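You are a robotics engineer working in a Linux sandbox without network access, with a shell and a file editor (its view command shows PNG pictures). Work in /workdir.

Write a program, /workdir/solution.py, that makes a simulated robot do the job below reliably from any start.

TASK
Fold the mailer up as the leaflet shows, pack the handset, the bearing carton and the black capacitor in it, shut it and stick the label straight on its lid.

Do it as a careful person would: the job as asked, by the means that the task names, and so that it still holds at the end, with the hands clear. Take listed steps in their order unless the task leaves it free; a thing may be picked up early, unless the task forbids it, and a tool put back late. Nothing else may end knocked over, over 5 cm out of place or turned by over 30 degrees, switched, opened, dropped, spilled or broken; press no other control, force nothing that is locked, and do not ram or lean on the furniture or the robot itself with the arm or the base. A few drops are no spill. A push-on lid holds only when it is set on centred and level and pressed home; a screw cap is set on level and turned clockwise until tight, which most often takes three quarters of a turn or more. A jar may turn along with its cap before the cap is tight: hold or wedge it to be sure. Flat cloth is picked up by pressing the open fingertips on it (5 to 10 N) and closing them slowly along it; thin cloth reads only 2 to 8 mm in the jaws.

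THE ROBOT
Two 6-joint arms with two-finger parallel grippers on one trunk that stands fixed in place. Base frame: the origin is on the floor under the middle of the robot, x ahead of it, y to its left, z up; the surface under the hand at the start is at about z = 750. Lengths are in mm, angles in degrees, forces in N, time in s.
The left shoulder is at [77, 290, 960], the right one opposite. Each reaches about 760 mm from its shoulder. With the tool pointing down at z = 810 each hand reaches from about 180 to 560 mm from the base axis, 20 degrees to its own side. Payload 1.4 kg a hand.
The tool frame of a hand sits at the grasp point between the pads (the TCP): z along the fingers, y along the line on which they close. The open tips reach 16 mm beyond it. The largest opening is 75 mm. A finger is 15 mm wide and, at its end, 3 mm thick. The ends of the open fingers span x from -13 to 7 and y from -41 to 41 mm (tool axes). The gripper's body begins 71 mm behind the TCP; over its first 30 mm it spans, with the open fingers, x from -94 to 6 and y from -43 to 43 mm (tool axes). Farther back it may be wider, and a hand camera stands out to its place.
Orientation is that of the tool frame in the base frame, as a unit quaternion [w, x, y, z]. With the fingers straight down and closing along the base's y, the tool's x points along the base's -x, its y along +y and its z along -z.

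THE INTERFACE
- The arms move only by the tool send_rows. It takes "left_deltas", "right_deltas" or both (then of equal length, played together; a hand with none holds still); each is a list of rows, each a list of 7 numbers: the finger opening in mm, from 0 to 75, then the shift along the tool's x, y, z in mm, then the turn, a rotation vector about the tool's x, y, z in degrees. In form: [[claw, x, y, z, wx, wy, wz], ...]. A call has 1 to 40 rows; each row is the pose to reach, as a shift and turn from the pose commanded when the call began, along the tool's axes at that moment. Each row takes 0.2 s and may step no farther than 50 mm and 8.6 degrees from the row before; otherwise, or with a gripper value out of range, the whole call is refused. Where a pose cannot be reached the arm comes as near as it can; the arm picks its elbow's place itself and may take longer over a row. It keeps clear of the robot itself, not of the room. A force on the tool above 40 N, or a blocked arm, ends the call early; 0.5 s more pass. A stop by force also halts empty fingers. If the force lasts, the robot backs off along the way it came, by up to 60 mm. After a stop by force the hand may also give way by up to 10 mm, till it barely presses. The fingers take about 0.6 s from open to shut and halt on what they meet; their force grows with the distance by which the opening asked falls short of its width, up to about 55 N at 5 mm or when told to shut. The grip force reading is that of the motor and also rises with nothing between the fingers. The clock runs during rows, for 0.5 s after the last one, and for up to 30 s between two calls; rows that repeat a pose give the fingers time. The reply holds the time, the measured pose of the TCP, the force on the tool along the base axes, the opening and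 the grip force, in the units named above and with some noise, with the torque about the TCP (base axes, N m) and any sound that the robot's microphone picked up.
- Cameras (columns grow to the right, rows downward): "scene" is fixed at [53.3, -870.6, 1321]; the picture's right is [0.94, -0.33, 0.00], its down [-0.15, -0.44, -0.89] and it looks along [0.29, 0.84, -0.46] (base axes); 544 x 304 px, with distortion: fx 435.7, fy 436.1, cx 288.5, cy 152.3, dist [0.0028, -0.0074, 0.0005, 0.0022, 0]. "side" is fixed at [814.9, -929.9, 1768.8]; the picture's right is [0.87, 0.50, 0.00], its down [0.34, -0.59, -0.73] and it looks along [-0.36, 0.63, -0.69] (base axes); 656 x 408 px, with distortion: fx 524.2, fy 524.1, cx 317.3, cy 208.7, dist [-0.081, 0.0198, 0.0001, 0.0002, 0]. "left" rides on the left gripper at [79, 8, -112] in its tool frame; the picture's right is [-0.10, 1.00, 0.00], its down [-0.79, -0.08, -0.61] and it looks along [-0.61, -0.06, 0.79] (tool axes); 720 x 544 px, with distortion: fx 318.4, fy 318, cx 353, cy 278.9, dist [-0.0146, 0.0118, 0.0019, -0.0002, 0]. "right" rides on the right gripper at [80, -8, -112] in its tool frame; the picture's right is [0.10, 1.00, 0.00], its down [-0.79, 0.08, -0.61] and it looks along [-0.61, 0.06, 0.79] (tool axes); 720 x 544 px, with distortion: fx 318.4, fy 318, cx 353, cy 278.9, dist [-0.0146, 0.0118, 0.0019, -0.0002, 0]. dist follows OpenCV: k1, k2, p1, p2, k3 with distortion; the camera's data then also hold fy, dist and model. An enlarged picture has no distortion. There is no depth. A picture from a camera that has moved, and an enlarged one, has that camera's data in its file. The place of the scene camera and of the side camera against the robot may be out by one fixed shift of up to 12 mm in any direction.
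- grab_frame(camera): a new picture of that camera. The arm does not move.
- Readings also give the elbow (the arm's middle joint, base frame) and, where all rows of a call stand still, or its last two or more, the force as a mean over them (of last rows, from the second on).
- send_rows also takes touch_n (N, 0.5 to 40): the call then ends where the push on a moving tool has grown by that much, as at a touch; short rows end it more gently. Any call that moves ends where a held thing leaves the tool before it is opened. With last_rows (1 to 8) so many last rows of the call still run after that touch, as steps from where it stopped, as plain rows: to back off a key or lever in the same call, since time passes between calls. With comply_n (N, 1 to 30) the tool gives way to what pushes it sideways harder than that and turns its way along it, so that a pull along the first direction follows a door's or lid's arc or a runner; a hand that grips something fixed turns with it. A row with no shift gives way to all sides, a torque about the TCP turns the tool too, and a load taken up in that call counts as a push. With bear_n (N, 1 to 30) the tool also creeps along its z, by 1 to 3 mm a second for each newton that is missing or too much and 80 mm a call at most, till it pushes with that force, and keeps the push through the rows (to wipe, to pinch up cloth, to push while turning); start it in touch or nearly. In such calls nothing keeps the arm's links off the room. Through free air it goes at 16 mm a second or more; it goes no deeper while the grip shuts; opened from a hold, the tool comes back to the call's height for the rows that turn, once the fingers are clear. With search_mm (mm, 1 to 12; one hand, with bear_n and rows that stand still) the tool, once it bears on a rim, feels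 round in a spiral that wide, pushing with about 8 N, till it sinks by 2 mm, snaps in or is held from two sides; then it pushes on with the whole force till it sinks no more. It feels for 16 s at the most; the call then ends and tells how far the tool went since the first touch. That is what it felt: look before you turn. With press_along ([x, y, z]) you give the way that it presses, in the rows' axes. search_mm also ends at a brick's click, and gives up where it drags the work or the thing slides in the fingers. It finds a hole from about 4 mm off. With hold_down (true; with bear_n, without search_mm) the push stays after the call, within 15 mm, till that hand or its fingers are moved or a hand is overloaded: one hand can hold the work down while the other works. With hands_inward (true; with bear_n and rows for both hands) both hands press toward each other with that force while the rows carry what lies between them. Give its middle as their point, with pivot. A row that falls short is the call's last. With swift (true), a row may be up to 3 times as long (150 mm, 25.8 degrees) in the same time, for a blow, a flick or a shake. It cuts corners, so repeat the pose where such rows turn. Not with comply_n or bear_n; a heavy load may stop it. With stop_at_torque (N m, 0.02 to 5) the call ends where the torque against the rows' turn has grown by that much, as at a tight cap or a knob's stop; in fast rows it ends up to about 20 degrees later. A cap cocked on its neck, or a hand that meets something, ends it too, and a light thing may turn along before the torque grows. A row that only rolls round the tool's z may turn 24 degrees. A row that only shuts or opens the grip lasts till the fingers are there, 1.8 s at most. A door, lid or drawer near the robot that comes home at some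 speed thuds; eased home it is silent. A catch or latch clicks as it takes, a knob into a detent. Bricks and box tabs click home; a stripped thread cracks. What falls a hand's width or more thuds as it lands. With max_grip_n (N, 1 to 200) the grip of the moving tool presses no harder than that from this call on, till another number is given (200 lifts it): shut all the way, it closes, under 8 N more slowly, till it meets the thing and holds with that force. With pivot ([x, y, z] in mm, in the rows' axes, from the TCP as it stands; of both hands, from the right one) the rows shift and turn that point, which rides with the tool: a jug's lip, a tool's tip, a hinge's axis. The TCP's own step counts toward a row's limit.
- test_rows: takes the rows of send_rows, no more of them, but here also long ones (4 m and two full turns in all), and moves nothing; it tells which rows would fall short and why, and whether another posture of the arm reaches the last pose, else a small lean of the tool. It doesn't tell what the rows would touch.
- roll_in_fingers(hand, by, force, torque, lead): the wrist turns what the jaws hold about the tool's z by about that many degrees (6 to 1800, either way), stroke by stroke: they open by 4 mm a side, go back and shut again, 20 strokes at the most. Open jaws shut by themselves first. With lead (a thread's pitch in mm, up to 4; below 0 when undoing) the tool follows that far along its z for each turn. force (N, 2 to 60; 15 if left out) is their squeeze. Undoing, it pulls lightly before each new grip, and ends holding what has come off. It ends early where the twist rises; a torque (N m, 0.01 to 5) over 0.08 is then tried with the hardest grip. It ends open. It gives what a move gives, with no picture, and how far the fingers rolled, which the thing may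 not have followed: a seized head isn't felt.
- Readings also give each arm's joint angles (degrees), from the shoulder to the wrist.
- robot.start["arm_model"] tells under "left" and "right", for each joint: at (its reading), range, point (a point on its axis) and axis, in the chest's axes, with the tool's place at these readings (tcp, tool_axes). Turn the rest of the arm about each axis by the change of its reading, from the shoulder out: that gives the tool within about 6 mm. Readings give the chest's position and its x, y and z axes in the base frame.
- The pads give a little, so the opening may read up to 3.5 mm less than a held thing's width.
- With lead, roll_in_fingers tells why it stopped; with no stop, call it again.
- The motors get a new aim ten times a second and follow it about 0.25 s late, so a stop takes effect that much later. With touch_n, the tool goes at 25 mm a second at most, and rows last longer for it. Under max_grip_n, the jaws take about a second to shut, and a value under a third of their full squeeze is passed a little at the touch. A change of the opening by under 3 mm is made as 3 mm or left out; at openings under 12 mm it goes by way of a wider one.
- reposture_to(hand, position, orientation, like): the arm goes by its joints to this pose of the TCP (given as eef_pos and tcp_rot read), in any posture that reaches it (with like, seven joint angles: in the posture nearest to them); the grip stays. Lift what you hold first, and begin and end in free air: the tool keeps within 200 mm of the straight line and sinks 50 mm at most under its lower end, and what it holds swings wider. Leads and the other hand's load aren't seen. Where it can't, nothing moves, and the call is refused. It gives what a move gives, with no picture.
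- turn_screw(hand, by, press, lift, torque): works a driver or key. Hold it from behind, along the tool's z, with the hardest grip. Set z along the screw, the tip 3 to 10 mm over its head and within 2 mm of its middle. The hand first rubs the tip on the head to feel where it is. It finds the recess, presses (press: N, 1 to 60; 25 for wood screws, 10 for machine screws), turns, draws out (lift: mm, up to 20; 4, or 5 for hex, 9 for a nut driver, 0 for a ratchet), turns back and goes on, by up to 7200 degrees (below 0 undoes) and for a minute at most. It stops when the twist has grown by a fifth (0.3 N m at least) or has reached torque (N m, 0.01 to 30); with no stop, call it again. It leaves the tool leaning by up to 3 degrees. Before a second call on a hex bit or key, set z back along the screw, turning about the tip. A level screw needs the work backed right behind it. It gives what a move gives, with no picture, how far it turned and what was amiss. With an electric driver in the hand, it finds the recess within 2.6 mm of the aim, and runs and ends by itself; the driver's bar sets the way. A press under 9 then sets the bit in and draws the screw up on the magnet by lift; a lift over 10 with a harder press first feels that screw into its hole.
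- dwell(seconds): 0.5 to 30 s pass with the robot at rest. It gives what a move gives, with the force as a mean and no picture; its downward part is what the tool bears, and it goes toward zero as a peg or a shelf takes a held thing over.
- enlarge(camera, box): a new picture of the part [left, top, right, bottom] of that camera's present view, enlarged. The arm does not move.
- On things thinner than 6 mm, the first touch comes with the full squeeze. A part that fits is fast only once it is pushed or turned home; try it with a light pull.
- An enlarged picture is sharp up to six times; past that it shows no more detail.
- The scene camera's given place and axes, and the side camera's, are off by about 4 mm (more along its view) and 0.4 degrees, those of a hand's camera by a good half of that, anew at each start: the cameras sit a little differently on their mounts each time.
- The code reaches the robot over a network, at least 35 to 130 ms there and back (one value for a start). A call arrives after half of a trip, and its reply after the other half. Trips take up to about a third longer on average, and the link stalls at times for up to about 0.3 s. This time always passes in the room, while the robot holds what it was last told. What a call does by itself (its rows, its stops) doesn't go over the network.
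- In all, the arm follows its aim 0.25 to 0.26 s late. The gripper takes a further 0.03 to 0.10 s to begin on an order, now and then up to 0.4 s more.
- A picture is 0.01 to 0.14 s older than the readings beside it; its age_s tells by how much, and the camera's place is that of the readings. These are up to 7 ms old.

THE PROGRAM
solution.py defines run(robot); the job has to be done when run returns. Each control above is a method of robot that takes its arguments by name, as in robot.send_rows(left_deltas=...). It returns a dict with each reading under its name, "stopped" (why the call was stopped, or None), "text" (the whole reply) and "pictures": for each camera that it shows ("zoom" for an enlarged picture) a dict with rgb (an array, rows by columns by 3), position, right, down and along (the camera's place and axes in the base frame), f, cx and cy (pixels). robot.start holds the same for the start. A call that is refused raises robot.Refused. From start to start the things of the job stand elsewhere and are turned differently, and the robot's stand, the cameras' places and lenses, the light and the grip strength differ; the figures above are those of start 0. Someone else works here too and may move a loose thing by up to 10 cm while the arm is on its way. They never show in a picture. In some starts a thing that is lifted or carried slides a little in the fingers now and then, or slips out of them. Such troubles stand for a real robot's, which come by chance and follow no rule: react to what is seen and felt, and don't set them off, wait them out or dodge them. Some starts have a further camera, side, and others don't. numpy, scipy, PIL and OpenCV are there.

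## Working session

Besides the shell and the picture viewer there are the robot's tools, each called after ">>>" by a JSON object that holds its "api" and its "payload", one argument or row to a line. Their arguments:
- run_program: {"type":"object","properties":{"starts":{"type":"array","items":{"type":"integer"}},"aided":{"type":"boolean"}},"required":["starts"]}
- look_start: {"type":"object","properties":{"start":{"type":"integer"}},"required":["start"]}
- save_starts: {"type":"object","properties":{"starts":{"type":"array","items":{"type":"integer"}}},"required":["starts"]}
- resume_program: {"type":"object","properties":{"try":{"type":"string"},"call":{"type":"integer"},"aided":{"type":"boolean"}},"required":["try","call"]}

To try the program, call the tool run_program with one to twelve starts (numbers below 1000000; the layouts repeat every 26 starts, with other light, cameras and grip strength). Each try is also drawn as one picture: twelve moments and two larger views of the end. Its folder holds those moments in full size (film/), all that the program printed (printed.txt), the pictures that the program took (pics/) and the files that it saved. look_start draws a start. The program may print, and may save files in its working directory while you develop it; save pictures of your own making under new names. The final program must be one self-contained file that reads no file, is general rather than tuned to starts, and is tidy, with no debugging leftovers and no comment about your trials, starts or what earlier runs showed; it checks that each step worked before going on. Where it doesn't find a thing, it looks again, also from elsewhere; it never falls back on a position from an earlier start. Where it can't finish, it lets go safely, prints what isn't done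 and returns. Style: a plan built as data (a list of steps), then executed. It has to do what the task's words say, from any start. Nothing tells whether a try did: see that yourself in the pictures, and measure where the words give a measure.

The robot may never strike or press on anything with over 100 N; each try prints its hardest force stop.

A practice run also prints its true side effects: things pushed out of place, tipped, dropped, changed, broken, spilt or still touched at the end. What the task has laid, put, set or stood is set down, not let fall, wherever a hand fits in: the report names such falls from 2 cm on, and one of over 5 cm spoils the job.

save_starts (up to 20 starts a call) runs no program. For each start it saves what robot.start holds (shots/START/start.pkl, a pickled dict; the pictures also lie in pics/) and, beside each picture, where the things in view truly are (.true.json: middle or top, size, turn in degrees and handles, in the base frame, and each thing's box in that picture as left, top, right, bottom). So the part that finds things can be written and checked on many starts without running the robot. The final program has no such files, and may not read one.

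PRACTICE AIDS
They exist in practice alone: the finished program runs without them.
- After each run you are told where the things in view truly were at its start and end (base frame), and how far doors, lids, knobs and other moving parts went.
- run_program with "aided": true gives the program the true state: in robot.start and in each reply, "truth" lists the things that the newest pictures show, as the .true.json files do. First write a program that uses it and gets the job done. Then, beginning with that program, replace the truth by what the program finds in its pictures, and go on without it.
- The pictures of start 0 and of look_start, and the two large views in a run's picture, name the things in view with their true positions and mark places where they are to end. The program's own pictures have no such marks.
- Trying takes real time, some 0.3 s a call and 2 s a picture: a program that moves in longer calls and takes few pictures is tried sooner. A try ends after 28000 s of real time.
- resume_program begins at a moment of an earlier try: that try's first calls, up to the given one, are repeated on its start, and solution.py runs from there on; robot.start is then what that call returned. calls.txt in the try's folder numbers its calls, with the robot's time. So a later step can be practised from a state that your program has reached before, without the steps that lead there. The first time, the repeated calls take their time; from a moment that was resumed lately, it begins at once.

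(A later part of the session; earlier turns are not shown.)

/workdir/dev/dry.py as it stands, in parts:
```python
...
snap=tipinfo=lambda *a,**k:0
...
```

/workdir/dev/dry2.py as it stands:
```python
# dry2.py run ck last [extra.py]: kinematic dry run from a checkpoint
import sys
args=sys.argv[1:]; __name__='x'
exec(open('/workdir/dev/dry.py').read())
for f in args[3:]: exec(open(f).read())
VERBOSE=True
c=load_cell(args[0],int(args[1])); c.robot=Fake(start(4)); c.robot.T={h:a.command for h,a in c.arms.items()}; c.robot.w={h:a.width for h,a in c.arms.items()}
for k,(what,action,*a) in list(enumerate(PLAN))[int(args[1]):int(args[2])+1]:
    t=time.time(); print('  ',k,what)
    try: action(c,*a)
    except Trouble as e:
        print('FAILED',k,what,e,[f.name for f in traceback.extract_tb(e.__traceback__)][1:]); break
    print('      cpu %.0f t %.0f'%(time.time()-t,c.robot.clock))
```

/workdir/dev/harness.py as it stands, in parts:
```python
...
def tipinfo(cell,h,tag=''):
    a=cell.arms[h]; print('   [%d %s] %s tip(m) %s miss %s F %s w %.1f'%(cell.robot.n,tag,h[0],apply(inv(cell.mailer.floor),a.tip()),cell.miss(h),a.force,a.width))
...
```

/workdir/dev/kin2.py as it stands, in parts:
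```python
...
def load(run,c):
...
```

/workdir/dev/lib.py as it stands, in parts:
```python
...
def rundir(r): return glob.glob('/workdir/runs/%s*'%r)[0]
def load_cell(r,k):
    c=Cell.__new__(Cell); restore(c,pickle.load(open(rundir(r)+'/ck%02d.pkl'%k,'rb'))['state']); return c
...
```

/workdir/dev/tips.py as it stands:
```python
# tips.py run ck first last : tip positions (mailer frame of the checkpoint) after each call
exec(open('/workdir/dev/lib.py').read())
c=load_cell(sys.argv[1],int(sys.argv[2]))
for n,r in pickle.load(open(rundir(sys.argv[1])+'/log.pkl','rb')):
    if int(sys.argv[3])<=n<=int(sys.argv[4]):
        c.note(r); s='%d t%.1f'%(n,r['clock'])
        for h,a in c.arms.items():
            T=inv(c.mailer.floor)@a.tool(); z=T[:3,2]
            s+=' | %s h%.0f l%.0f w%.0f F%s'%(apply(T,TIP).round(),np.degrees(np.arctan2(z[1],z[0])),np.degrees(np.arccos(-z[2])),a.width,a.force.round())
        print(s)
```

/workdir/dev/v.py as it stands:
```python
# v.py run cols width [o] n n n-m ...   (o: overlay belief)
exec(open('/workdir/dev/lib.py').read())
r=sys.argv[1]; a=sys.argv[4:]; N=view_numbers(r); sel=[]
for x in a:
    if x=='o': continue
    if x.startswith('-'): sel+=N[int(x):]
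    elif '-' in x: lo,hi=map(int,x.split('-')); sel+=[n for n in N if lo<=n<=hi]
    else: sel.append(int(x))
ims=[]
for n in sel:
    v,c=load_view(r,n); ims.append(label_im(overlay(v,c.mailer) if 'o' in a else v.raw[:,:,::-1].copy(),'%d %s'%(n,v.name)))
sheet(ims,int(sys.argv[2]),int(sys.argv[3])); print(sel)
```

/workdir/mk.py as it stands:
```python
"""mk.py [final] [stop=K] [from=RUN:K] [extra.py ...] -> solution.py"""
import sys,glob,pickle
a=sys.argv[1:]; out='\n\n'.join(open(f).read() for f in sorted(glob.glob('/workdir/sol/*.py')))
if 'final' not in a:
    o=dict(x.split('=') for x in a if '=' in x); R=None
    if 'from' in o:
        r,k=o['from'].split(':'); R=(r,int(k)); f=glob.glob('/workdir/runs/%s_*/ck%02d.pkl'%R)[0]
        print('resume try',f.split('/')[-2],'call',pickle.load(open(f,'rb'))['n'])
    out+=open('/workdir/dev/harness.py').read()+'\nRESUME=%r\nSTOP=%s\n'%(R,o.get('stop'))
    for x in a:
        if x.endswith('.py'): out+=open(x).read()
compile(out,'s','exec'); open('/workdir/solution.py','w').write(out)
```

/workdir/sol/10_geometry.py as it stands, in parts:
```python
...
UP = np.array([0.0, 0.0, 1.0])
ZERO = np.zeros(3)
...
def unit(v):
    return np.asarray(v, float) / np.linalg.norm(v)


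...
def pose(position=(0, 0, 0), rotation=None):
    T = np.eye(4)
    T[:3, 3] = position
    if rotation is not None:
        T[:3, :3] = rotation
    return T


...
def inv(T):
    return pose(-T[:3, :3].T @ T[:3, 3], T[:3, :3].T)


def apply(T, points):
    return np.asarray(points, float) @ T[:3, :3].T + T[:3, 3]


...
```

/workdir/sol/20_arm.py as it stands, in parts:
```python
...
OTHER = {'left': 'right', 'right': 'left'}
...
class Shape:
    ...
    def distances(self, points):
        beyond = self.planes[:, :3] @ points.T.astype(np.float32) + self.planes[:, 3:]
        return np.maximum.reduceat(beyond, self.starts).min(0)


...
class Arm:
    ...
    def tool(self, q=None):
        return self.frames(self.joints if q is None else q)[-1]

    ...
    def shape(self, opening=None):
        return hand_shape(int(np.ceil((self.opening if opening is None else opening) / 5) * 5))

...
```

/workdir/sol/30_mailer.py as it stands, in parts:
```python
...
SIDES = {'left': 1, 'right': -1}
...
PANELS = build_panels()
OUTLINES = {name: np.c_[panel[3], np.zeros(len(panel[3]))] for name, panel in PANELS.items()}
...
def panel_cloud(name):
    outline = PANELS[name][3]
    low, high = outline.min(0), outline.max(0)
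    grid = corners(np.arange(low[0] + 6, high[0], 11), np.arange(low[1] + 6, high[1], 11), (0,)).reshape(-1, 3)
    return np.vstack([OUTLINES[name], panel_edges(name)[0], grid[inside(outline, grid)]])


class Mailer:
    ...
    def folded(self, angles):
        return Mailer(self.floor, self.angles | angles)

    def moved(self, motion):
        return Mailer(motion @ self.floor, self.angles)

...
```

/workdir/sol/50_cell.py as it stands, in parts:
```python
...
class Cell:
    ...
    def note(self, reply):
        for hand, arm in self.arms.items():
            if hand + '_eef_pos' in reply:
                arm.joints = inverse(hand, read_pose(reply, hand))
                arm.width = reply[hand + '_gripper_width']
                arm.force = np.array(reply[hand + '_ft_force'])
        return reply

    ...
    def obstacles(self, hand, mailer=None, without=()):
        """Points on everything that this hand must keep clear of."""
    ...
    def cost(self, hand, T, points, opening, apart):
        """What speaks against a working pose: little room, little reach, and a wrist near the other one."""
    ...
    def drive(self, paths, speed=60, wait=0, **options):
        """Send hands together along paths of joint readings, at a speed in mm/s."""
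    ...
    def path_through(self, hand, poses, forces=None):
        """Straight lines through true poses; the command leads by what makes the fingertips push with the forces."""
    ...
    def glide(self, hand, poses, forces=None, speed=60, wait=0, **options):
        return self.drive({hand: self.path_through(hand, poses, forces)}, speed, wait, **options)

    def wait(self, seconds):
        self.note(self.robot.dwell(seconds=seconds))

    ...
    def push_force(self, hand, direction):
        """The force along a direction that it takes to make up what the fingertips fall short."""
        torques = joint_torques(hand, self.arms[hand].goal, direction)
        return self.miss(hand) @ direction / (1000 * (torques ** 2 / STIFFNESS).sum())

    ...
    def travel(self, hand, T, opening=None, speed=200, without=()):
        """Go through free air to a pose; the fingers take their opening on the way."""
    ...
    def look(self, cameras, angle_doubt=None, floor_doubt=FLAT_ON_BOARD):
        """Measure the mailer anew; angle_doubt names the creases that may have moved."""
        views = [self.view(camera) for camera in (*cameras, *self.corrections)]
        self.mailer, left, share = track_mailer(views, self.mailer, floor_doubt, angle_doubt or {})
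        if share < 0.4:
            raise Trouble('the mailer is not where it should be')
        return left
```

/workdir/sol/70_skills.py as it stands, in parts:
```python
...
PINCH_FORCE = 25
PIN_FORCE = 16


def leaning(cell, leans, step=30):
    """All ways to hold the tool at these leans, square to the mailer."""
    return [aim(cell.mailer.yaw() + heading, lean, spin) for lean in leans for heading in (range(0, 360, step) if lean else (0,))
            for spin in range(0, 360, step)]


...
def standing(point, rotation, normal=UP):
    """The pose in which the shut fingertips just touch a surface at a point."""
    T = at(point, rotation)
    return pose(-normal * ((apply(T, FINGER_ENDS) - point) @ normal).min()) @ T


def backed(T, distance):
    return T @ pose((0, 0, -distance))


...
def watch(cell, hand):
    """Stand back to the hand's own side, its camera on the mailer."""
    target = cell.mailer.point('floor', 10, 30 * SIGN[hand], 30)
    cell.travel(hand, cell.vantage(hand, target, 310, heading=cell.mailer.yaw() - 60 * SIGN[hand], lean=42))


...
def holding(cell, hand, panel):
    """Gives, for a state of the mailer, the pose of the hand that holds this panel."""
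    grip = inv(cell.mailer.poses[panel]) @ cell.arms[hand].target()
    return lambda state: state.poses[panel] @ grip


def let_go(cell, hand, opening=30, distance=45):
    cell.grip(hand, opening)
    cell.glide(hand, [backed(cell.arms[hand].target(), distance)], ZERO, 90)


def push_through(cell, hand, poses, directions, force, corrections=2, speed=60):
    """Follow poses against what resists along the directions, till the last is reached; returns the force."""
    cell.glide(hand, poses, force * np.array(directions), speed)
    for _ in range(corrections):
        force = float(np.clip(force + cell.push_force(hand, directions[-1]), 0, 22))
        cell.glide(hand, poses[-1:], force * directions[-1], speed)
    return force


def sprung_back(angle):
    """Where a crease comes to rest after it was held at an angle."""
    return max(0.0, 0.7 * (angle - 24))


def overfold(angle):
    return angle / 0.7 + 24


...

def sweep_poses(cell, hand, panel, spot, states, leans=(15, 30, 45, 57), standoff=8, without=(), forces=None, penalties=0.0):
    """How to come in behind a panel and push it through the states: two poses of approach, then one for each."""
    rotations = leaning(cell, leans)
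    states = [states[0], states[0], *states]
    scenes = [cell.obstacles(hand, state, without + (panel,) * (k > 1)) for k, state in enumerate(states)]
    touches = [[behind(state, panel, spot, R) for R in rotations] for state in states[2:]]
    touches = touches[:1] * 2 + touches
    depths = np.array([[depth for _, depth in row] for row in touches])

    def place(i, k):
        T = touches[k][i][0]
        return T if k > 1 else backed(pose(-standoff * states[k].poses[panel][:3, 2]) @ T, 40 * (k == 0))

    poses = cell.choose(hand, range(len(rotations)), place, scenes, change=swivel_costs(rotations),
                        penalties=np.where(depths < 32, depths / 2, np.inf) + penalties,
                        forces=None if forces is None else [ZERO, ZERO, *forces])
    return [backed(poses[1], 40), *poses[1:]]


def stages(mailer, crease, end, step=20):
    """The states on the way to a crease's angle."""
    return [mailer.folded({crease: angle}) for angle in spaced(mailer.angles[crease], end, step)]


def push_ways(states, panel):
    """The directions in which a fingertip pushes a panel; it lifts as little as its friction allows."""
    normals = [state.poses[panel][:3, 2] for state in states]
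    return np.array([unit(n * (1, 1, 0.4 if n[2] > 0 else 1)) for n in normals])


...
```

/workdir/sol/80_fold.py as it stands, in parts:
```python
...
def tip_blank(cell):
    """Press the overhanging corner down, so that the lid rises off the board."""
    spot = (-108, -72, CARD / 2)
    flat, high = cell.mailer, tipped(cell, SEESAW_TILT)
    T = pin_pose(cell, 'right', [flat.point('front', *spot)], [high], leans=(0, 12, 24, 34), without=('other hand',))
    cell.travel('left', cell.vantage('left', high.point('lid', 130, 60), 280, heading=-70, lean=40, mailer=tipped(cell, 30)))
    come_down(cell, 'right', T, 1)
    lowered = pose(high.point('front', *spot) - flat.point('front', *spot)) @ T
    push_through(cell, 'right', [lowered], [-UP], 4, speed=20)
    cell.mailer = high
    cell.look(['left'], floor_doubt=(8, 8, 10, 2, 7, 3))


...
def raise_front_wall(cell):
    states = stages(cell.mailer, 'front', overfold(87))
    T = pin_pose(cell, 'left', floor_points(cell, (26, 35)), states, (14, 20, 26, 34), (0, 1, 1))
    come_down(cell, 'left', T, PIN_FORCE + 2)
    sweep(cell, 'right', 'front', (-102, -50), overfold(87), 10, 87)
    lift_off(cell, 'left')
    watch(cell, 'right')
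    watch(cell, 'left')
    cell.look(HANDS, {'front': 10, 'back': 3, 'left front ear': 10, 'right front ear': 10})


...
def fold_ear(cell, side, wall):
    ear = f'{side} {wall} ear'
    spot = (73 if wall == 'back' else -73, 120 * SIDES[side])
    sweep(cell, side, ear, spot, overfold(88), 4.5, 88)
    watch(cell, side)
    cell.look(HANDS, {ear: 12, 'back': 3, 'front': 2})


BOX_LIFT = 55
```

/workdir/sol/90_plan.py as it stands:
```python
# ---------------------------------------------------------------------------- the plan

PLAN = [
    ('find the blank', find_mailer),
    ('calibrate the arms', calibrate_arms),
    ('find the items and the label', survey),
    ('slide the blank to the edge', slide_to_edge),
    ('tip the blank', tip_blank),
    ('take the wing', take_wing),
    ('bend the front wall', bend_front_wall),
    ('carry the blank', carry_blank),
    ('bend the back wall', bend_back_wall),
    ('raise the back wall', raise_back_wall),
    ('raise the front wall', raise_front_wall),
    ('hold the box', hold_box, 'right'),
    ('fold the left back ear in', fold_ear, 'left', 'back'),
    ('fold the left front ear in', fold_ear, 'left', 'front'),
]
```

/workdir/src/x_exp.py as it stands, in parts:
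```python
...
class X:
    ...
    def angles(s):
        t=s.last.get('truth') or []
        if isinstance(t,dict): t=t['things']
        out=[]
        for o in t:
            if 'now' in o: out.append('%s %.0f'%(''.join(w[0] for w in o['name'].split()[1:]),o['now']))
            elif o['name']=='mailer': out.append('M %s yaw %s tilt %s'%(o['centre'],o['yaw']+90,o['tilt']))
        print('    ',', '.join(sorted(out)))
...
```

View /workdir/runs/031_start4/film.png

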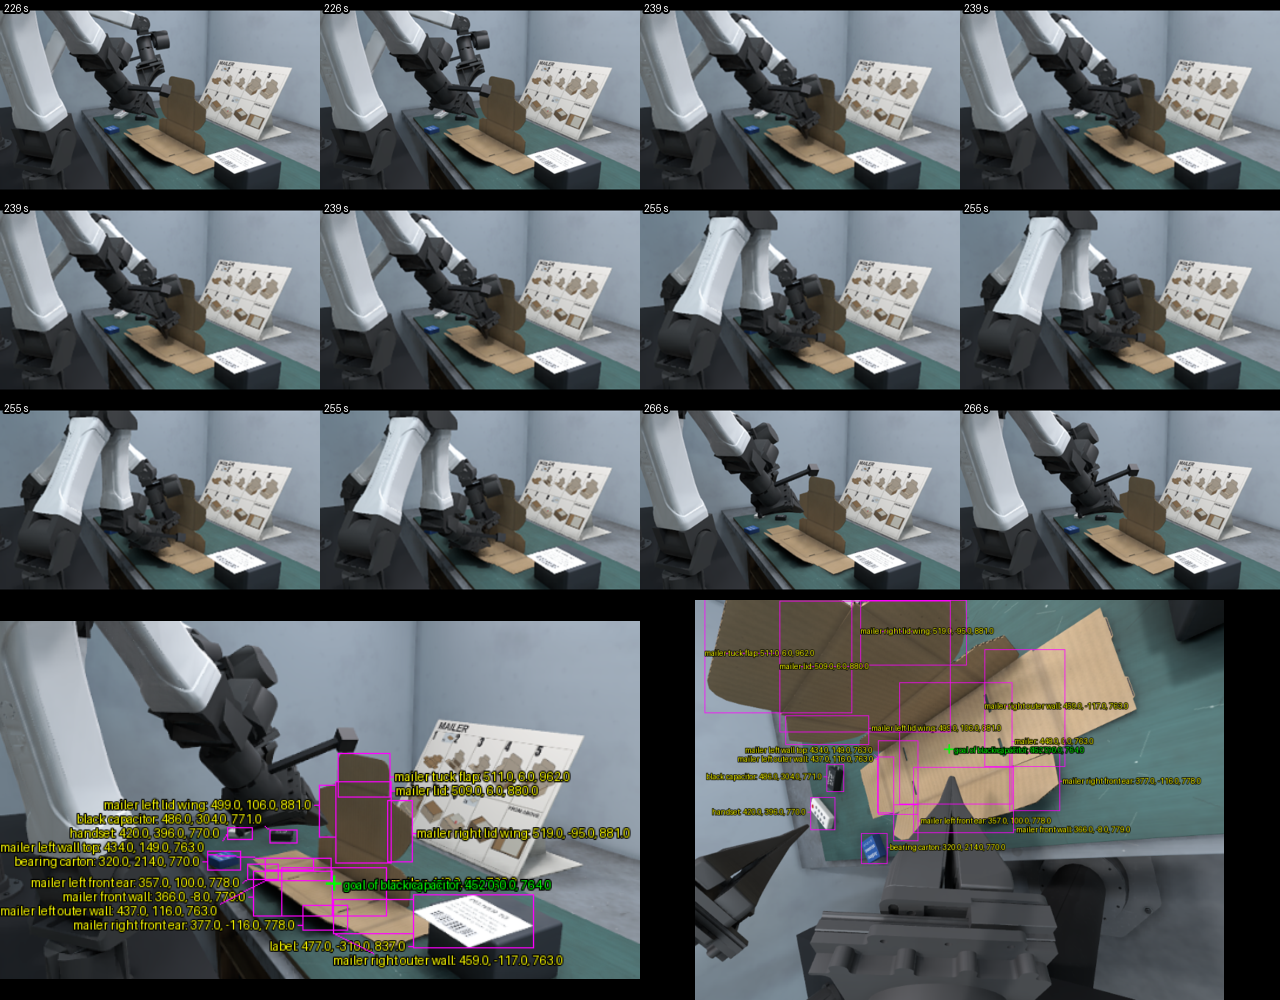

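```bash
cd /workdir && python3 - <<'E'
p='sol/70_skills.py'; s=open(p).read()
a=s.index('def push_through('); b=s.index('def sprung_back(')
s=s[:a]+'''def push_through(cell, hand, poses, forces, corrections=2, speed=60):
    """Follow poses against the expected forces, then mend the last force till the last pose is reached."""
    cell.glide(hand, poses, forces, speed)
    force, direction = np.linalg.norm(forces[-1]), unit(forces[-1])
    for _ in range(corrections):
        force = float(np.clip(force + cell.push_force(hand, direction), 0, 22))
        cell.glide(hand, poses[-1:], force * direction, speed)
    return force


'''+s[b:]
a=s.index('def push_ways(')
s=s[:a]+'''def crease_moment(crease, angle, rest):
    """The moment in N mm that holds a crease at an angle, if it would rest at another."""
    width = np.ptp(OUTLINES[crease] @ PANELS[crease][2])
    return CREASE_STIFFNESS * width * (angle - max(rest, sprung_back(angle)))


def push_forces(states, panel, spot):
    """The forces with which a fingertip pushes a panel; it lifts as little as its friction allows."""
    _, point, axis, _ = PANELS[panel]
    lever = np.linalg.norm(np.cross((*spot, 0) - point, axis))
    forces = []
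    for state in states:
        normal = state.poses[panel][:3, 2]
        way = unit(normal * (1, 1, 0.4 if normal[2] > 0 else 1))
        forces.append(way / (way @ normal) * crease_moment(panel, state.angles[panel], states[0].angles[panel]) / lever)
    return np.array(forces)


def sweep(cell, hand, panel, spot, end, rest):
    """Push a panel over to an angle, hold it there and let it spring back to about its rest."""
    states = stages(cell.mailer, panel, end)
    forces = push_forces(states, panel, spot)
    poses = sweep_poses(cell, hand, panel, spot, states, forces=forces)
    cell.travel(hand, poses[0], 0)
    cell.glide(hand, poses[1:3])
    f = push_through(cell, hand, poses[3:], forces[1:])
    cell.mailer = states[-1]
    snap(cell, 'force %.1f of %.1f' % (f, np.linalg.norm(forces[-1])), ('scene', 'side', OTHER[hand])); tipinfo(cell, 'left'); tipinfo(cell, 'right')
    cell.wait(4)
    back = [T for T, state in zip(poses[1:], [cell.mailer.folded({panel: states[0].angles[panel] - 12}), *states])
            if state.angles[panel] > rest - 38][::-1]
    cell.glide(hand, back[1:] + [backed(back[-1], 40)], ZERO, 90)
    cell.mailer = cell.mailer.folded({panel: rest})
'''
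s=s.replace("PIN_FORCE = 16\n","PIN_FORCE = 16\nCREASE_STIFFNESS = 0.04    # N mm per degree and mm of crease\n")
open(p,'w').write(s)
p='sol/80_fold.py'; s=open(p).read()
s=s.replace("push_through(cell, 'right', [lowered], [-UP], 4, speed=20)","push_through(cell, 'right', [lowered], [-4 * UP], speed=20)")
s=s.replace("(-102, -50), overfold(87), 10, 87)","(-98, -50), overfold(87), 87)").replace("overfold(88), 4.5, 88)","overfold(88), 88)")
open(p,'w').write(s)
E
python3 dev/dry2.py 029 10 11; python3 mk.py from=029:10
```

```text
   10 raise the front wall
     l h-25 l20 s-60 r10 m64 | h-25 l20 s-60 r14 m60
     r h5 l45 s90 r17 m38 | h5 l45 s90 r8 m40 | h5 l45 s90 r19 m41 | h35 l57 s60 r17 m20 | h35 l57 s60 r18 m22 | h35 l57 s60 r20 m25 | h65 l57 s60 r20 m28 | h65 l57 s60 r22 m31 | h65 l57 s60 r19 m34
      cpu 5 t 32
   11 hold the box
     r h92 l45 s4 r21 m46 | h92 l45 s4 r15 m47 | h92 l45 s4 r21 m47 | h92 l45 s4 r21 m47
      cpu 0 t 41
resume try 029_start4 call 210
```

>>> {"api": "resume_program", "payload": {
  "try": "029_start4",
  "call": 210,
  "aided": true
}}

```text
start 4: the program ran to its end; ended at 327 s after 90 calls; force stops 0; side effects: post box front is still touched; picture: runs/032_start4/film.png
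truly, at the start (base frame, mm): mailer middle [437.0, 10.0, 763.0], turned -90.0 degrees; handset middle [420.0, 396.0, 770.0], turned -44.0 degrees; mailer inside top [441.0, 10.0, 764.0], turned -90.0 degrees; bearing carton middle [320.0, 214.0, 770.0], turned 106.0 degrees; black capacitor middle [486.0, 304.0, 771.0], turned -36.0 degrees; label middle [477.0, -310.0, 837.0], turned -90.0 degrees; mailer right front ear middle [352.0, -98.0, 763.0], turned to -0.0 degrees (shut 90.0, open 0.0); mailer front wall middle [350.0, 10.0, 763.0], turned to 0.0 degrees (shut 90.0, open 0.0); mailer left front ear middle [352.0, 118.0, 763.0], turned to -0.0 degrees (shut 90.0, open 0.0); mailer left inner wall middle [437.0, 193.0, 763.0], turned to -0.0 degrees (shut 90.0, open 0.0); mailer left wall top middle [437.0, 160.0, 763.0], turned to -0.0 degrees (shut 90.0, open 0.0); mailer left outer wall middle [437.0, 127.0, 763.0], turned to 0.0 degrees (shut 90.0, open 0.0); mailer right outer wall middle [437.0, -107.0, 763.0], turned to 0.0 degrees (shut 90.0, open 0.0); mailer right wall top middle [437.0, -140.0, 763.0], turned to -0.0 degrees (shut 90.0, open 0.0); mailer right inner wall middle [437.0, -173.0, 763.0], turned to -0.0 degrees (shut 90.0, open 0.0); mailer left back ear middle [522.0, 118.0, 763.0], turned to 0.0 degrees (shut 90.0, open 0.0)
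truly, at the end (base frame, mm): mailer middle [450.0, 1.0, 763.0], turned -85.0 degrees; handset middle [420.0, 396.0, 770.0], turned -44.0 degrees; mailer inside top [454.0, 1.0, 764.0], turned -85.0 degrees; bearing carton middle [320.0, 214.0, 770.0], turned 106.0 degrees; black capacitor middle [486.0, 304.0, 771.0], turned -36.0 degrees; label middle [477.0, -310.0, 837.0], turned -90.0 degrees; mailer front wall middle [392.0, -4.0, 794.0], turned to 85.6 degrees (shut 90.0, open 0.0); mailer right front ear middle [398.0, -112.0, 792.0], turned to -7.0 degrees (shut 90.0, open 0.0); mailer right outer wall middle [460.0, -116.0, 763.0], turned to 0.0 degrees (shut 90.0, open 0.0); mailer left front ear middle [409.0, 81.0, 794.0], turned to 89.2 degrees (shut 90.0, open 0.0); mailer back wall middle [517.0, 6.0, 792.0], turned to 68.8 degrees (shut 90.0, open 0.0); mailer right wall top middle [463.0, -149.0, 763.0], turned to 1.1 degrees (shut 90.0, open 0.0); packing board middle [519.0, 10.0, 756.0], turned -90.0 degrees; mailer right back ear middle [526.0, -101.0, 790.0], turned to -1.2 degrees (shut 90.0, open 0.0); mailer left back ear middle [486.0, 91.0, 799.0], turned to 80.9 degrees (shut 90.0, open 0.0); mailer left outer wall middle [440.0, 117.0, 763.0], turned to 0.0 degrees (shut 90.0, open 0.0)
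truly, parts that move: mailer right front ear turns from 90 (shut) to 0 (open) degrees: -0 at the start, -19.3 to 1.3 on the way, -7 at the end; mailer front wall turns from 90 (shut) to 0 (open) degrees: 0 at the start, 0 to 146.2 on the way, 85.6 at the end; mailer left front ear turns from 90 (shut) to 0 (open) degrees: -0 at the start, -19.3 to 168.3 on the way, 89.2 at the end; mailer left inner wall turns from 90 (shut) to 0 (open) degrees: -0 at the start, -0 to -0 on the way, 0 at the end; mailer left wall top turns from 90 (shut) to 0 (open) degrees: -0 at the start, -0 to -0 on the way, -0 at the end; mailer left outer wall turns from 90 (shut) to 0 (open) degrees: 0 at the start, 0 to 0 on the way, 0 at the end; mailer right outer wall turns from 90 (shut) to 0 (open) degrees: 0 at the start, 0 to 0 on the way, 0 at the end; mailer right wall top turns from 90 (shut) to 0 (open) degrees: -0 at the start, -0 to 1.1 on the way, 1.1 at the end
== 10 raise the front wall (call 210)
   [230 t248 force 7.7 of 9.7] M [442.4  -2.9 762.6] yaw 5.4 (true [441.8  -2.  763. ] 5 tilt 0) front 148/146 back 86/86 lid 3/? LFE 0/-18 RFE 0/-18
   [230 ] l tip(m) [23.6 36.6  0.2] miss [ 2.5 -1.3  4.3] F [-2.4  0.5 19.6] w 0.0
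   [230 ] r tip(m) [-21.2 -54.8  25.7] miss [-2.4  4.6  0.9] F [-3.3 -1.   4.7] w 0.0
   [243 t263 real 70 cpu 5] M [442.4  -2.5 762.5] yaw 5.5 (true [441.8  -2.  763. ] 6 tilt 0) front 85/86 back 86/? lid 3/3 LFE -7/-7 RFE -7/-7
== 11 hold the box (call 243)
   [254 t275 real 21 cpu 1] M [443.   -3.8 762.3] yaw 4.9 (true [442.8  -2.  763. ] 5 tilt 0) front 84/86 back 86/85 lid 3/3 LFE -7/-7 RFE -7/-7
== 12 fold the left back ear in (call 254)
   [268 t290 force 0.7 of 3.9] M [443.   -3.8 762.3] yaw 4.9 (true [442.8  -2.  763. ] 5 tilt 0) front 84/86 back 86/69 lid 3/? LFE -7/-7 LBE 150/141 RFE -7/-7
   [268 ] l tip(m) [35.  55.1 20.5] miss [-0.9 -0.8 -1.9] F [ 0.4  0.  -0.4] w 0.0
   [268 ] r tip(m) [-58.6 -20.6  33.3] miss [-1.1 -0.1  2.9] F [-1.5 -2.  16.3] w 1.7
   [277 t300 real 89 cpu 3] M [443.2  -1.9 762.3] yaw 4.9 (true [443.8  -2.  763. ] 5 tilt 0) front 84/86 back 69/69 lid 3/? LFE -7/-7 LBE 83/81 RFE -7/-7
== 13 fold the left front ear in (call 277)
   [291 t317 force 0.0 of 3.9] M [443.2  -1.9 762.3] yaw 4.9 (true [443.8  -2.  763. ] 5 tilt 0) front 84/86 back 69/69 lid 3/? LFE 150/156 LBE 83/81 RFE -7/-7
   [291 ] l tip(m) [-36.8  53.3  17.5] miss [2.5 1.7 1.9] F [ 2.1 -0.9 -1.2] w 0.0
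   [291 ] r tip(m) [-58.8 -21.8  33.4] miss [-1.1 -0.8  3.1] F [-1.9 -2.5 15.9] w 1.7
   [300 t327 real 86 cpu 5] M [443.3  -2.2 762.2] yaw 4.9 (true [443.8  -1.  763. ] 5 tilt 0) front 85/86 back 68/69 lid 3/? LFE 89/89 LBE 83/81 RFE -7/-7
```

```bash
cd /workdir && python3 dev/tips.py 032 12 254 300 | cut -d'|' -f1,2; python3 dev/v.py 032 3 600 266-268 289-291
```

```text
257 t281.9 | [ 73. 155.  39.] h-89 l57 w0 F[-4. -1.  1.] 
259 t283.6 | [ 62. 121.  11.] h-90 l57 w0 F[ 5.  1. -3.] 
261 t288.0 | [41. 53. 26.] h-29 l59 w0 F[ 1. -1. -3.] 
263 t289.0 | [36. 55. 22.] h-29 l58 w0 F[ 1. -0. -1.] 
265 t290.0 | [35. 55. 20.] h-29 l58 w0 F[ 0.  0. -0.] 
271 t298.6 | [ 29. 142.  37.] h-90 l57 w0 F[-1. -1. -1.] 
273 t300.5 | [ -3. 132. 161.] h-94 l45 w0 F[ 4.  0. -1.] 
280 t310.1 | [-86. 137.  47.] h-59 l30 w0 F[-1.  1.  1.] 
282 t311.7 | [-69. 121.  15.] h-59 l30 w0 F[-2. -0.  2.] 
284 t315.2 | [-45.  51.  19.] h-92 l46 w0 F[ 4.  1. -1.] 
286 t316.2 | [-41.  53.  17.] h-91 l45 w0 F[ 1.  0. -1.] 
288 t317.2 | [-37.  55.  17.] h-90 l45 w0 F[ 2. -1. -1.] 
294 t324.7 | [-35. 143.  46.] h-90 l44 w0 F[ 0. -1. -2.] 
296 t326.7 | [-62. 107. 161.] h-34 l30 w0 F[-1.  2. -1.] 
[266, 267, 268, 289, 290, 291]
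```

View /workdir/dev/m.png

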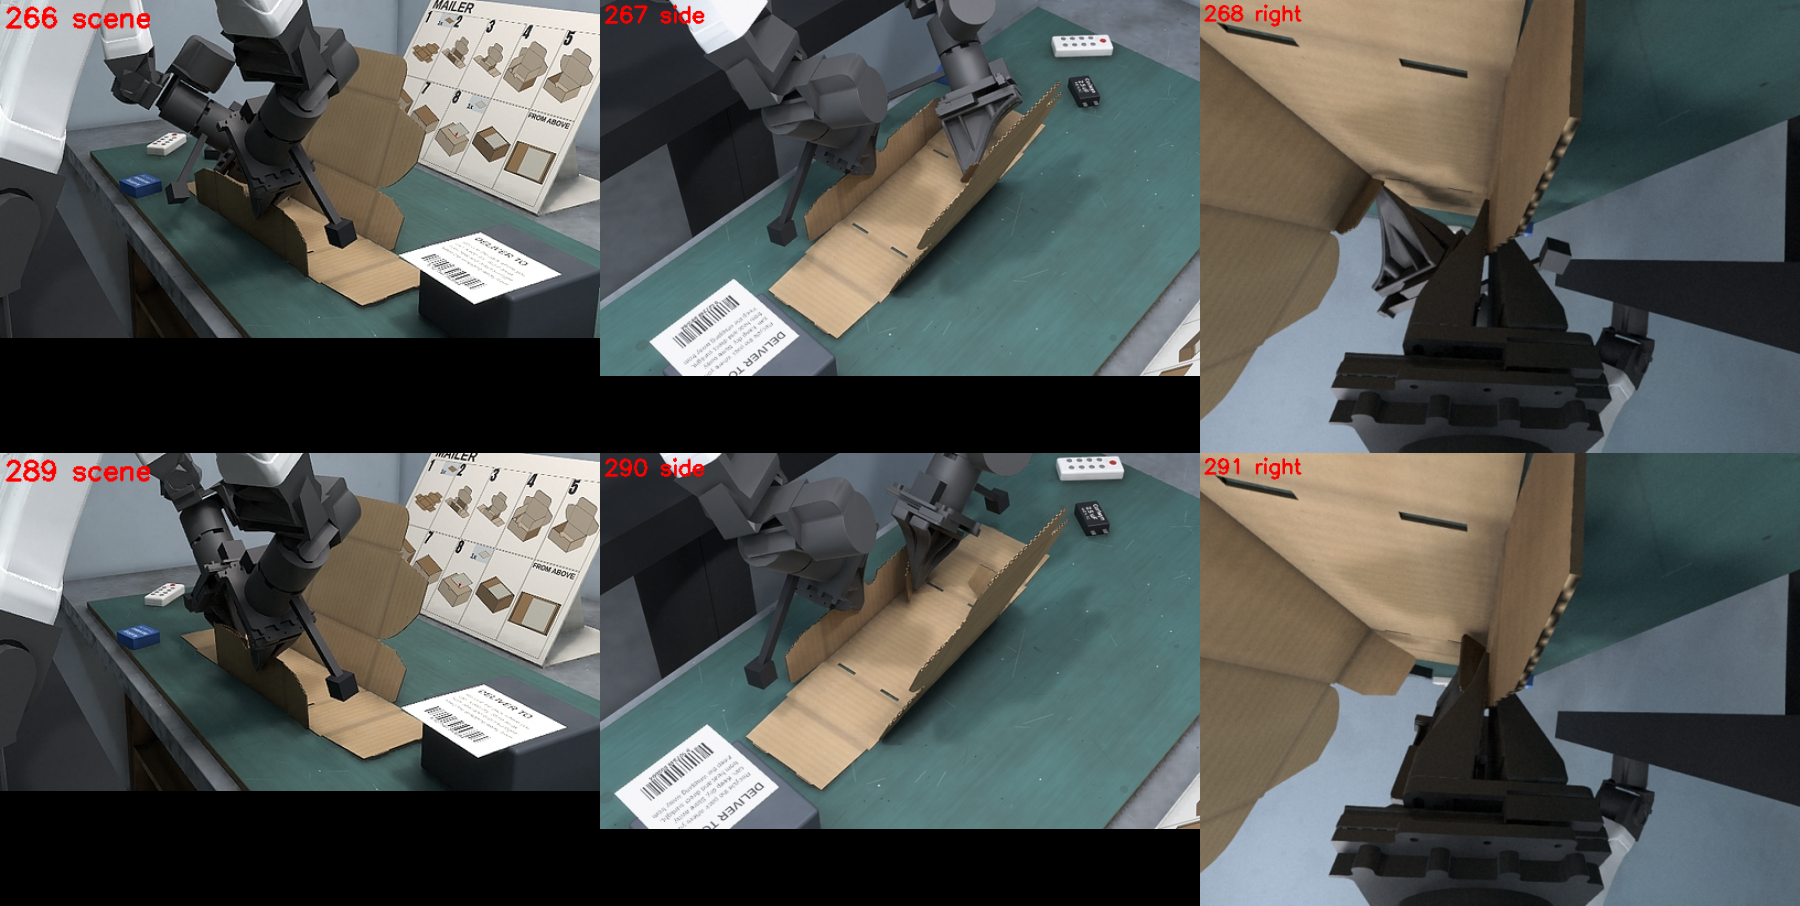

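```bash
cd /workdir && cat > dev/t5.py <<'E'
exec(open('/workdir/dev/lib.py').read())
c=load_cell('032',12)
for n,r in pickle.load(open(rundir('032')+'/log.pkl','rb')):
    if 257<=n<=273:
        c.note(r); a=c.arms['left']; a.opening=0
        for b in (86,69):
            m=c.mailer.folded({'back':b}); out=[]
            for p in ('back','lid','left wing','tuck'):
                P=apply(m.poses[p],panel_cloud(p)); L=apply(inv(a.tool()),P); d=a.shape().distances(L); out.append('%s %.0f %s'%(p,d.min(),L[d.argmin()].round()))
            print(n,b,out)
E
python3 dev/t5.py; python3 dev/v.py 032 2 900 o 267 268
```

```text
257 86 ['back 52 [ 12. -52.  66.]', 'lid 62 [ 11. -62.  66.]', 'left wing 52 [ 10. -98. -22.]', 'tuck 110 [   8. -156.    9.]']
257 69 ['back 52 [ -4. -49.  68.]', 'lid 58 [ -7. -58.  69.]', 'left wing 51 [-32. -96. -20.]', 'tuck 102 [ -42. -148.   15.]']
259 86 ['back 26 [  4. -26.  41.]', 'lid 63 [  1. -66.  22.]', 'left wing 30 [  2. -74. -41.]', 'tuck 115 [  -1. -161.  -34.]']
259 69 ['back 26 [ -1. -25.  42.]', 'lid 60 [-17. -63.  24.]', 'left wing 27 [-30. -73. -46.]', 'tuck 107 [ -51. -153.  -29.]']
261 86 ['back 10 [-14.  -2.  25.]', 'lid 16 [-36. -21.   5.]', 'left wing 3 [-104.  -24.  -56.]', 'tuck 52 [-90. -98. -55.]']
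261 69 ['back 17 [-18.  13.  30.]', 'lid 30 [-37. -30.  26.]', 'left wing 30 [-124.  -24.  -25.]', 'tuck 58 [-120. -100.  -13.]']
263 86 ['back 15 [-18.  -7.  27.]', 'lid 21 [-43. -23.   4.]', 'left wing 6 [-107.  -28.  -55.]', 'tuck 56 [ -93. -102.  -54.]']
263 69 ['back 18 [-15.  16.  34.]', 'lid 34 [-41. -36.  28.]', 'left wing 32 [-125.  -24.  -23.]', 'tuck 59 [-124. -105.  -13.]']
265 86 ['back 16 [-12. -16.  32.]', 'lid 23 [-45. -24.   4.]', 'left wing 7 [-108.  -28.  -55.]', 'tuck 56 [ -95. -102.  -55.]']
265 69 ['back 19 [-16.  14.  35.]', 'lid 35 [-42. -37.  28.]', 'left wing 32 [-126.  -25.  -23.]', 'tuck 58 [-124. -103.  -13.]']
271 86 ['back 43 [-31. -43.  57.]', 'lid 57 [-32. -57.  54.]', 'left wing 43 [-31. -89. -30.]', 'tuck 105 [ -34. -151.   -2.]']
271 69 ['back 55 [-50. -50.  52.]', 'lid 58 [-51. -55.  55.]', 'left wing 42 [-72. -87. -29.]', 'tuck 98 [ -84. -144.    3.]']
273 86 ['back 116 [-78.   2. 115.]', 'lid 57 [-47. -56.  58.]', 'left wing 45 [-51. -43.  33.]', 'tuck 73 [-38. -73.  45.]']
273 69 ['back 131 [-96.  -3. 117.]', 'lid 85 [-88. -85.  47.]', 'left wing 76 [-102.  -34.   24.]', 'tuck 89 [-86. -89.  49.]']
[267, 268]
```

View /workdir/dev/m.png

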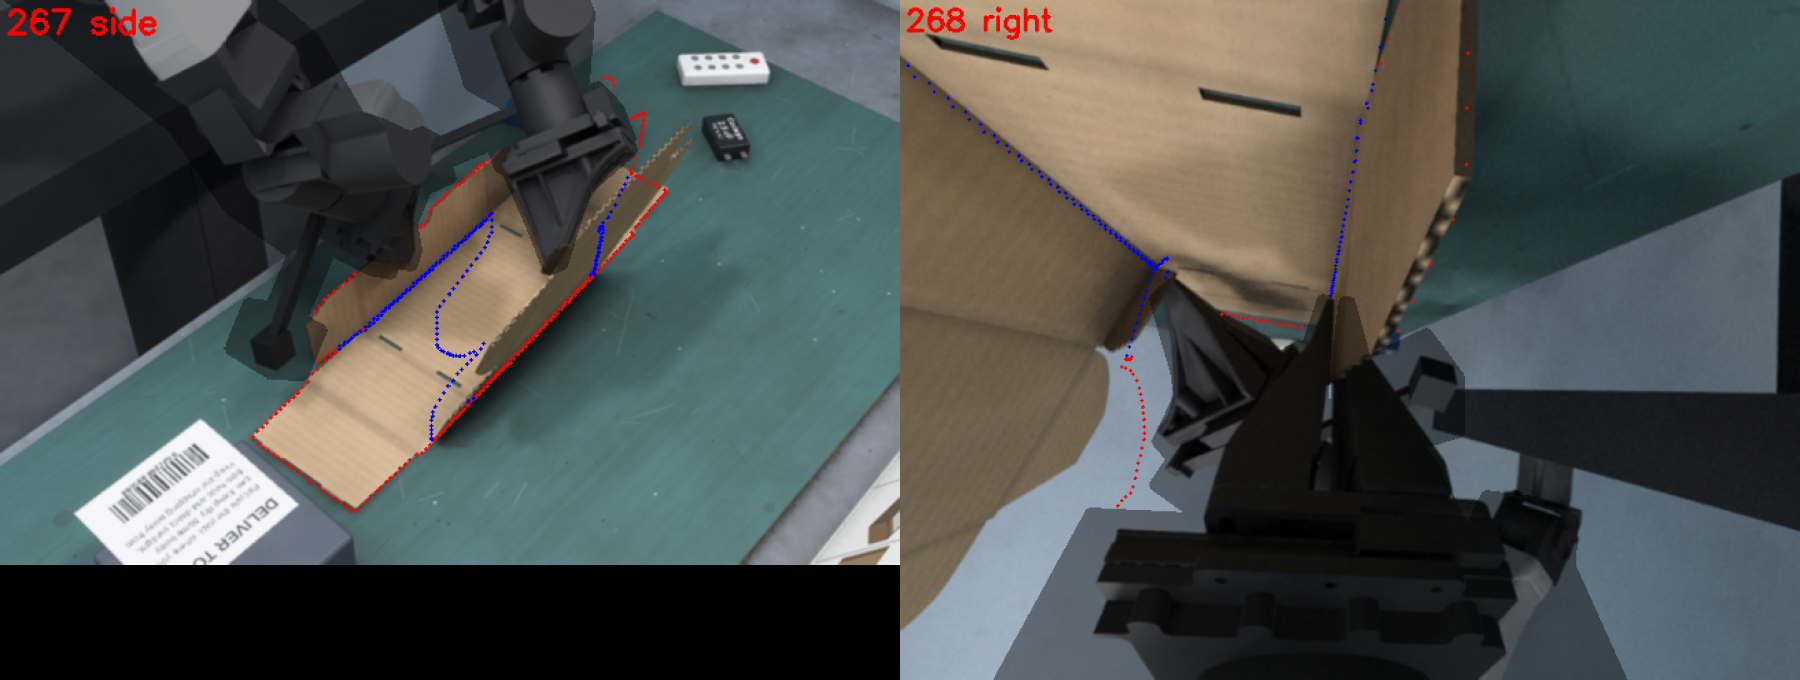

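```bash
cd /workdir && python3 - <<'E'
p='sol/80_fold.py'; s=open(p).read()
s=s.replace('''BOX_LIFT = 55
''','''BOX_LIFT = 55
CURL = ((1, 0, 0), (0.6, 9, 7), (0.25, 18, 13), (0, 28, 20), (0, 45, 28), (0, 62, 34), (0, 78, 40), (0, 90, 48),
        (0, 90, 70), (0, 90, 92))     # share of the lift, outer wall, inner wall against the outer
STRADDLE = 55


def curled(mailer, side, outer, inner):
    return mailer.folded({f'{side} outer': outer, f'{side} top': inner / 2, f'{side} inner': inner / 2})


def roll_side(cell, side):
    """Lift the box to get a finger under the flap, curl the flap in over the ears and squeeze it home."""
    holder, s, box = OTHER[side], SIDES[side], cell.mailer
    follow, across = holding(cell, holder, 'front'), s * box.floor[:3, 1]
    panel, flap = f'{side} inner', tuple(f'{side} {part}' for part in ('outer', 'top', 'inner'))
    states = [curled(box, side, outer, inner).moved(pose(lift * BOX_LIFT * UP)) for lift, outer, inner in CURL]
    lowered = sum(lift > 0 for lift, _, _ in CURL)
    forces = [state.poses[panel][:3, 2] * crease_moment(panel, state.angles[panel], 0) / 50 for state in states]
    cell.glide(holder, [follow(box), follow(states[0])], ZERO)
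    cell.mailer = states[0]
    cell.look([holder], floor_doubt=(3, 3, 4, 4, 4, 2))
    snap(cell, 'lifted')

    def squeezing(R):
        down = standing(box.point('floor', 0, 83.5 * s, 13), R)
        return pose((44 + STRADDLE / 2 - 83.5) * across) @ down, down

    locked = cell.obstacles(side, curled(box, side, 90, 180), flap + (f'{side} front ear', f'{side} back ear'))
    penalties = np.zeros((len(states) + 2, len(leaning(cell, SWEEP_LEANS))))
    penalties[-1] = [cell.cost(side, squeezing(R)[0], locked, STRADDLE, False) if abs(R[:, 1] @ across) > 0.99 else np.inf
                     for R in leaning(cell, SWEEP_LEANS)]
    poses = sweep_poses(cell, side, panel, (0, 189 * s), states, forces=forces, penalties=penalties)
    cell.travel(side, poses[0], 0)
    cell.glide(side, poses[1:3])
    snap(cell, 'under'); tipinfo(cell, side)
    cell.drive({side: cell.path_through(side, poses[3:lowered + 3], forces[1:lowered + 1]),
                holder: cell.path_through(holder, [follow(state) for state in states[1:lowered + 1]])}, 40)
    cell.glide(holder, [follow(box)], -PIN_FORCE * UP)
    cell.mailer = states[lowered]
    snap(cell, 'lowered', ('scene', 'side', holder)); tipinfo(cell, side)
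    cell.glide(side, poses[lowered + 3:-2], forces[lowered + 1:-2])
    cell.mailer = states[-3]
    snap(cell, 'upright', ('scene', 'side', holder)); tipinfo(cell, side)
    cell.glide(side, poses[-2:], forces[-2:])
    cell.mailer = states[-1]
    snap(cell, 'level', ('scene', 'side', holder)); tipinfo(cell, side)
    down, home = squeezing(poses[-1][:3, :3])
    cell.arms[side].opening = STRADDLE
    cell.glide(side, [pose(STRADDLE / 2 * across) @ poses[-1]], forces[-1], 80)
    snap(cell, 'opened', ('scene', 'side', holder)); tipinfo(cell, side)
    cell.glide(side, [down], 2 * across - 2 * UP, 40)
    cell.mailer = curled(box, side, 90, 145)
    snap(cell, 'down', ('scene', 'side', holder)); tipinfo(cell, side)
    cell.arms[side].opening = 0
    cell.glide(side, [home], ZERO, 20, wait=1.4, max_grip_n=PINCH_FORCE)
    cell.mailer = curled(box, side, 90, 180)
    snap(cell, 'squeezed', ('scene', 'side', holder)); tipinfo(cell, side)
    let_go(cell, side, 30, 75)
    watch(cell, side)
    snap(cell, 'free', ('scene', 'side', holder, side))
''')
open(p,'w').write(s)
p='sol/70_skills.py'; s=open(p).read()
s=s.replace("leans=(15, 30, 45, 57), standoff=8","leans=SWEEP_LEANS, standoff=8").replace("PIN_FORCE = 16\n","PIN_FORCE = 16\nSWEEP_LEANS = (15, 30, 45, 57)\n")
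open(p,'w').write(s)
p='sol/90_plan.py'; s=open(p).read()
s=s.replace('''fold_ear, 'left', 'front'),
''','''fold_ear, 'left', 'front'),
    ('roll the left wall in', roll_side, 'left'),
''')
open(p,'w').write(s)
E
python3 dev/dry2.py 032 14 14
```

```text
   14 roll the left wall in
     l h-85 l57 s90 r18 m32 | h-85 l57 s90 r6 m32 | h-85 l57 s90 r15 m32 | h-85 l57 s90 r22 m32 | h-85 l57 s90 r26 m32 | h-85 l57 s90 r30 m32 | h-85 l57 s90 r29 m32 | h-85 l57 s90 r29 m33 | h-55 l30 s60 r25 m64 | h-55 l30 s60 r27 m65 | h-55 l30 s60 r24 m67 | h5 l30 s0 r19 m61
      cpu 2 t 32
```

```bash
cd /workdir && python3 mk.py from=032:14
```

```text
resume try 032_start4 call 300
```

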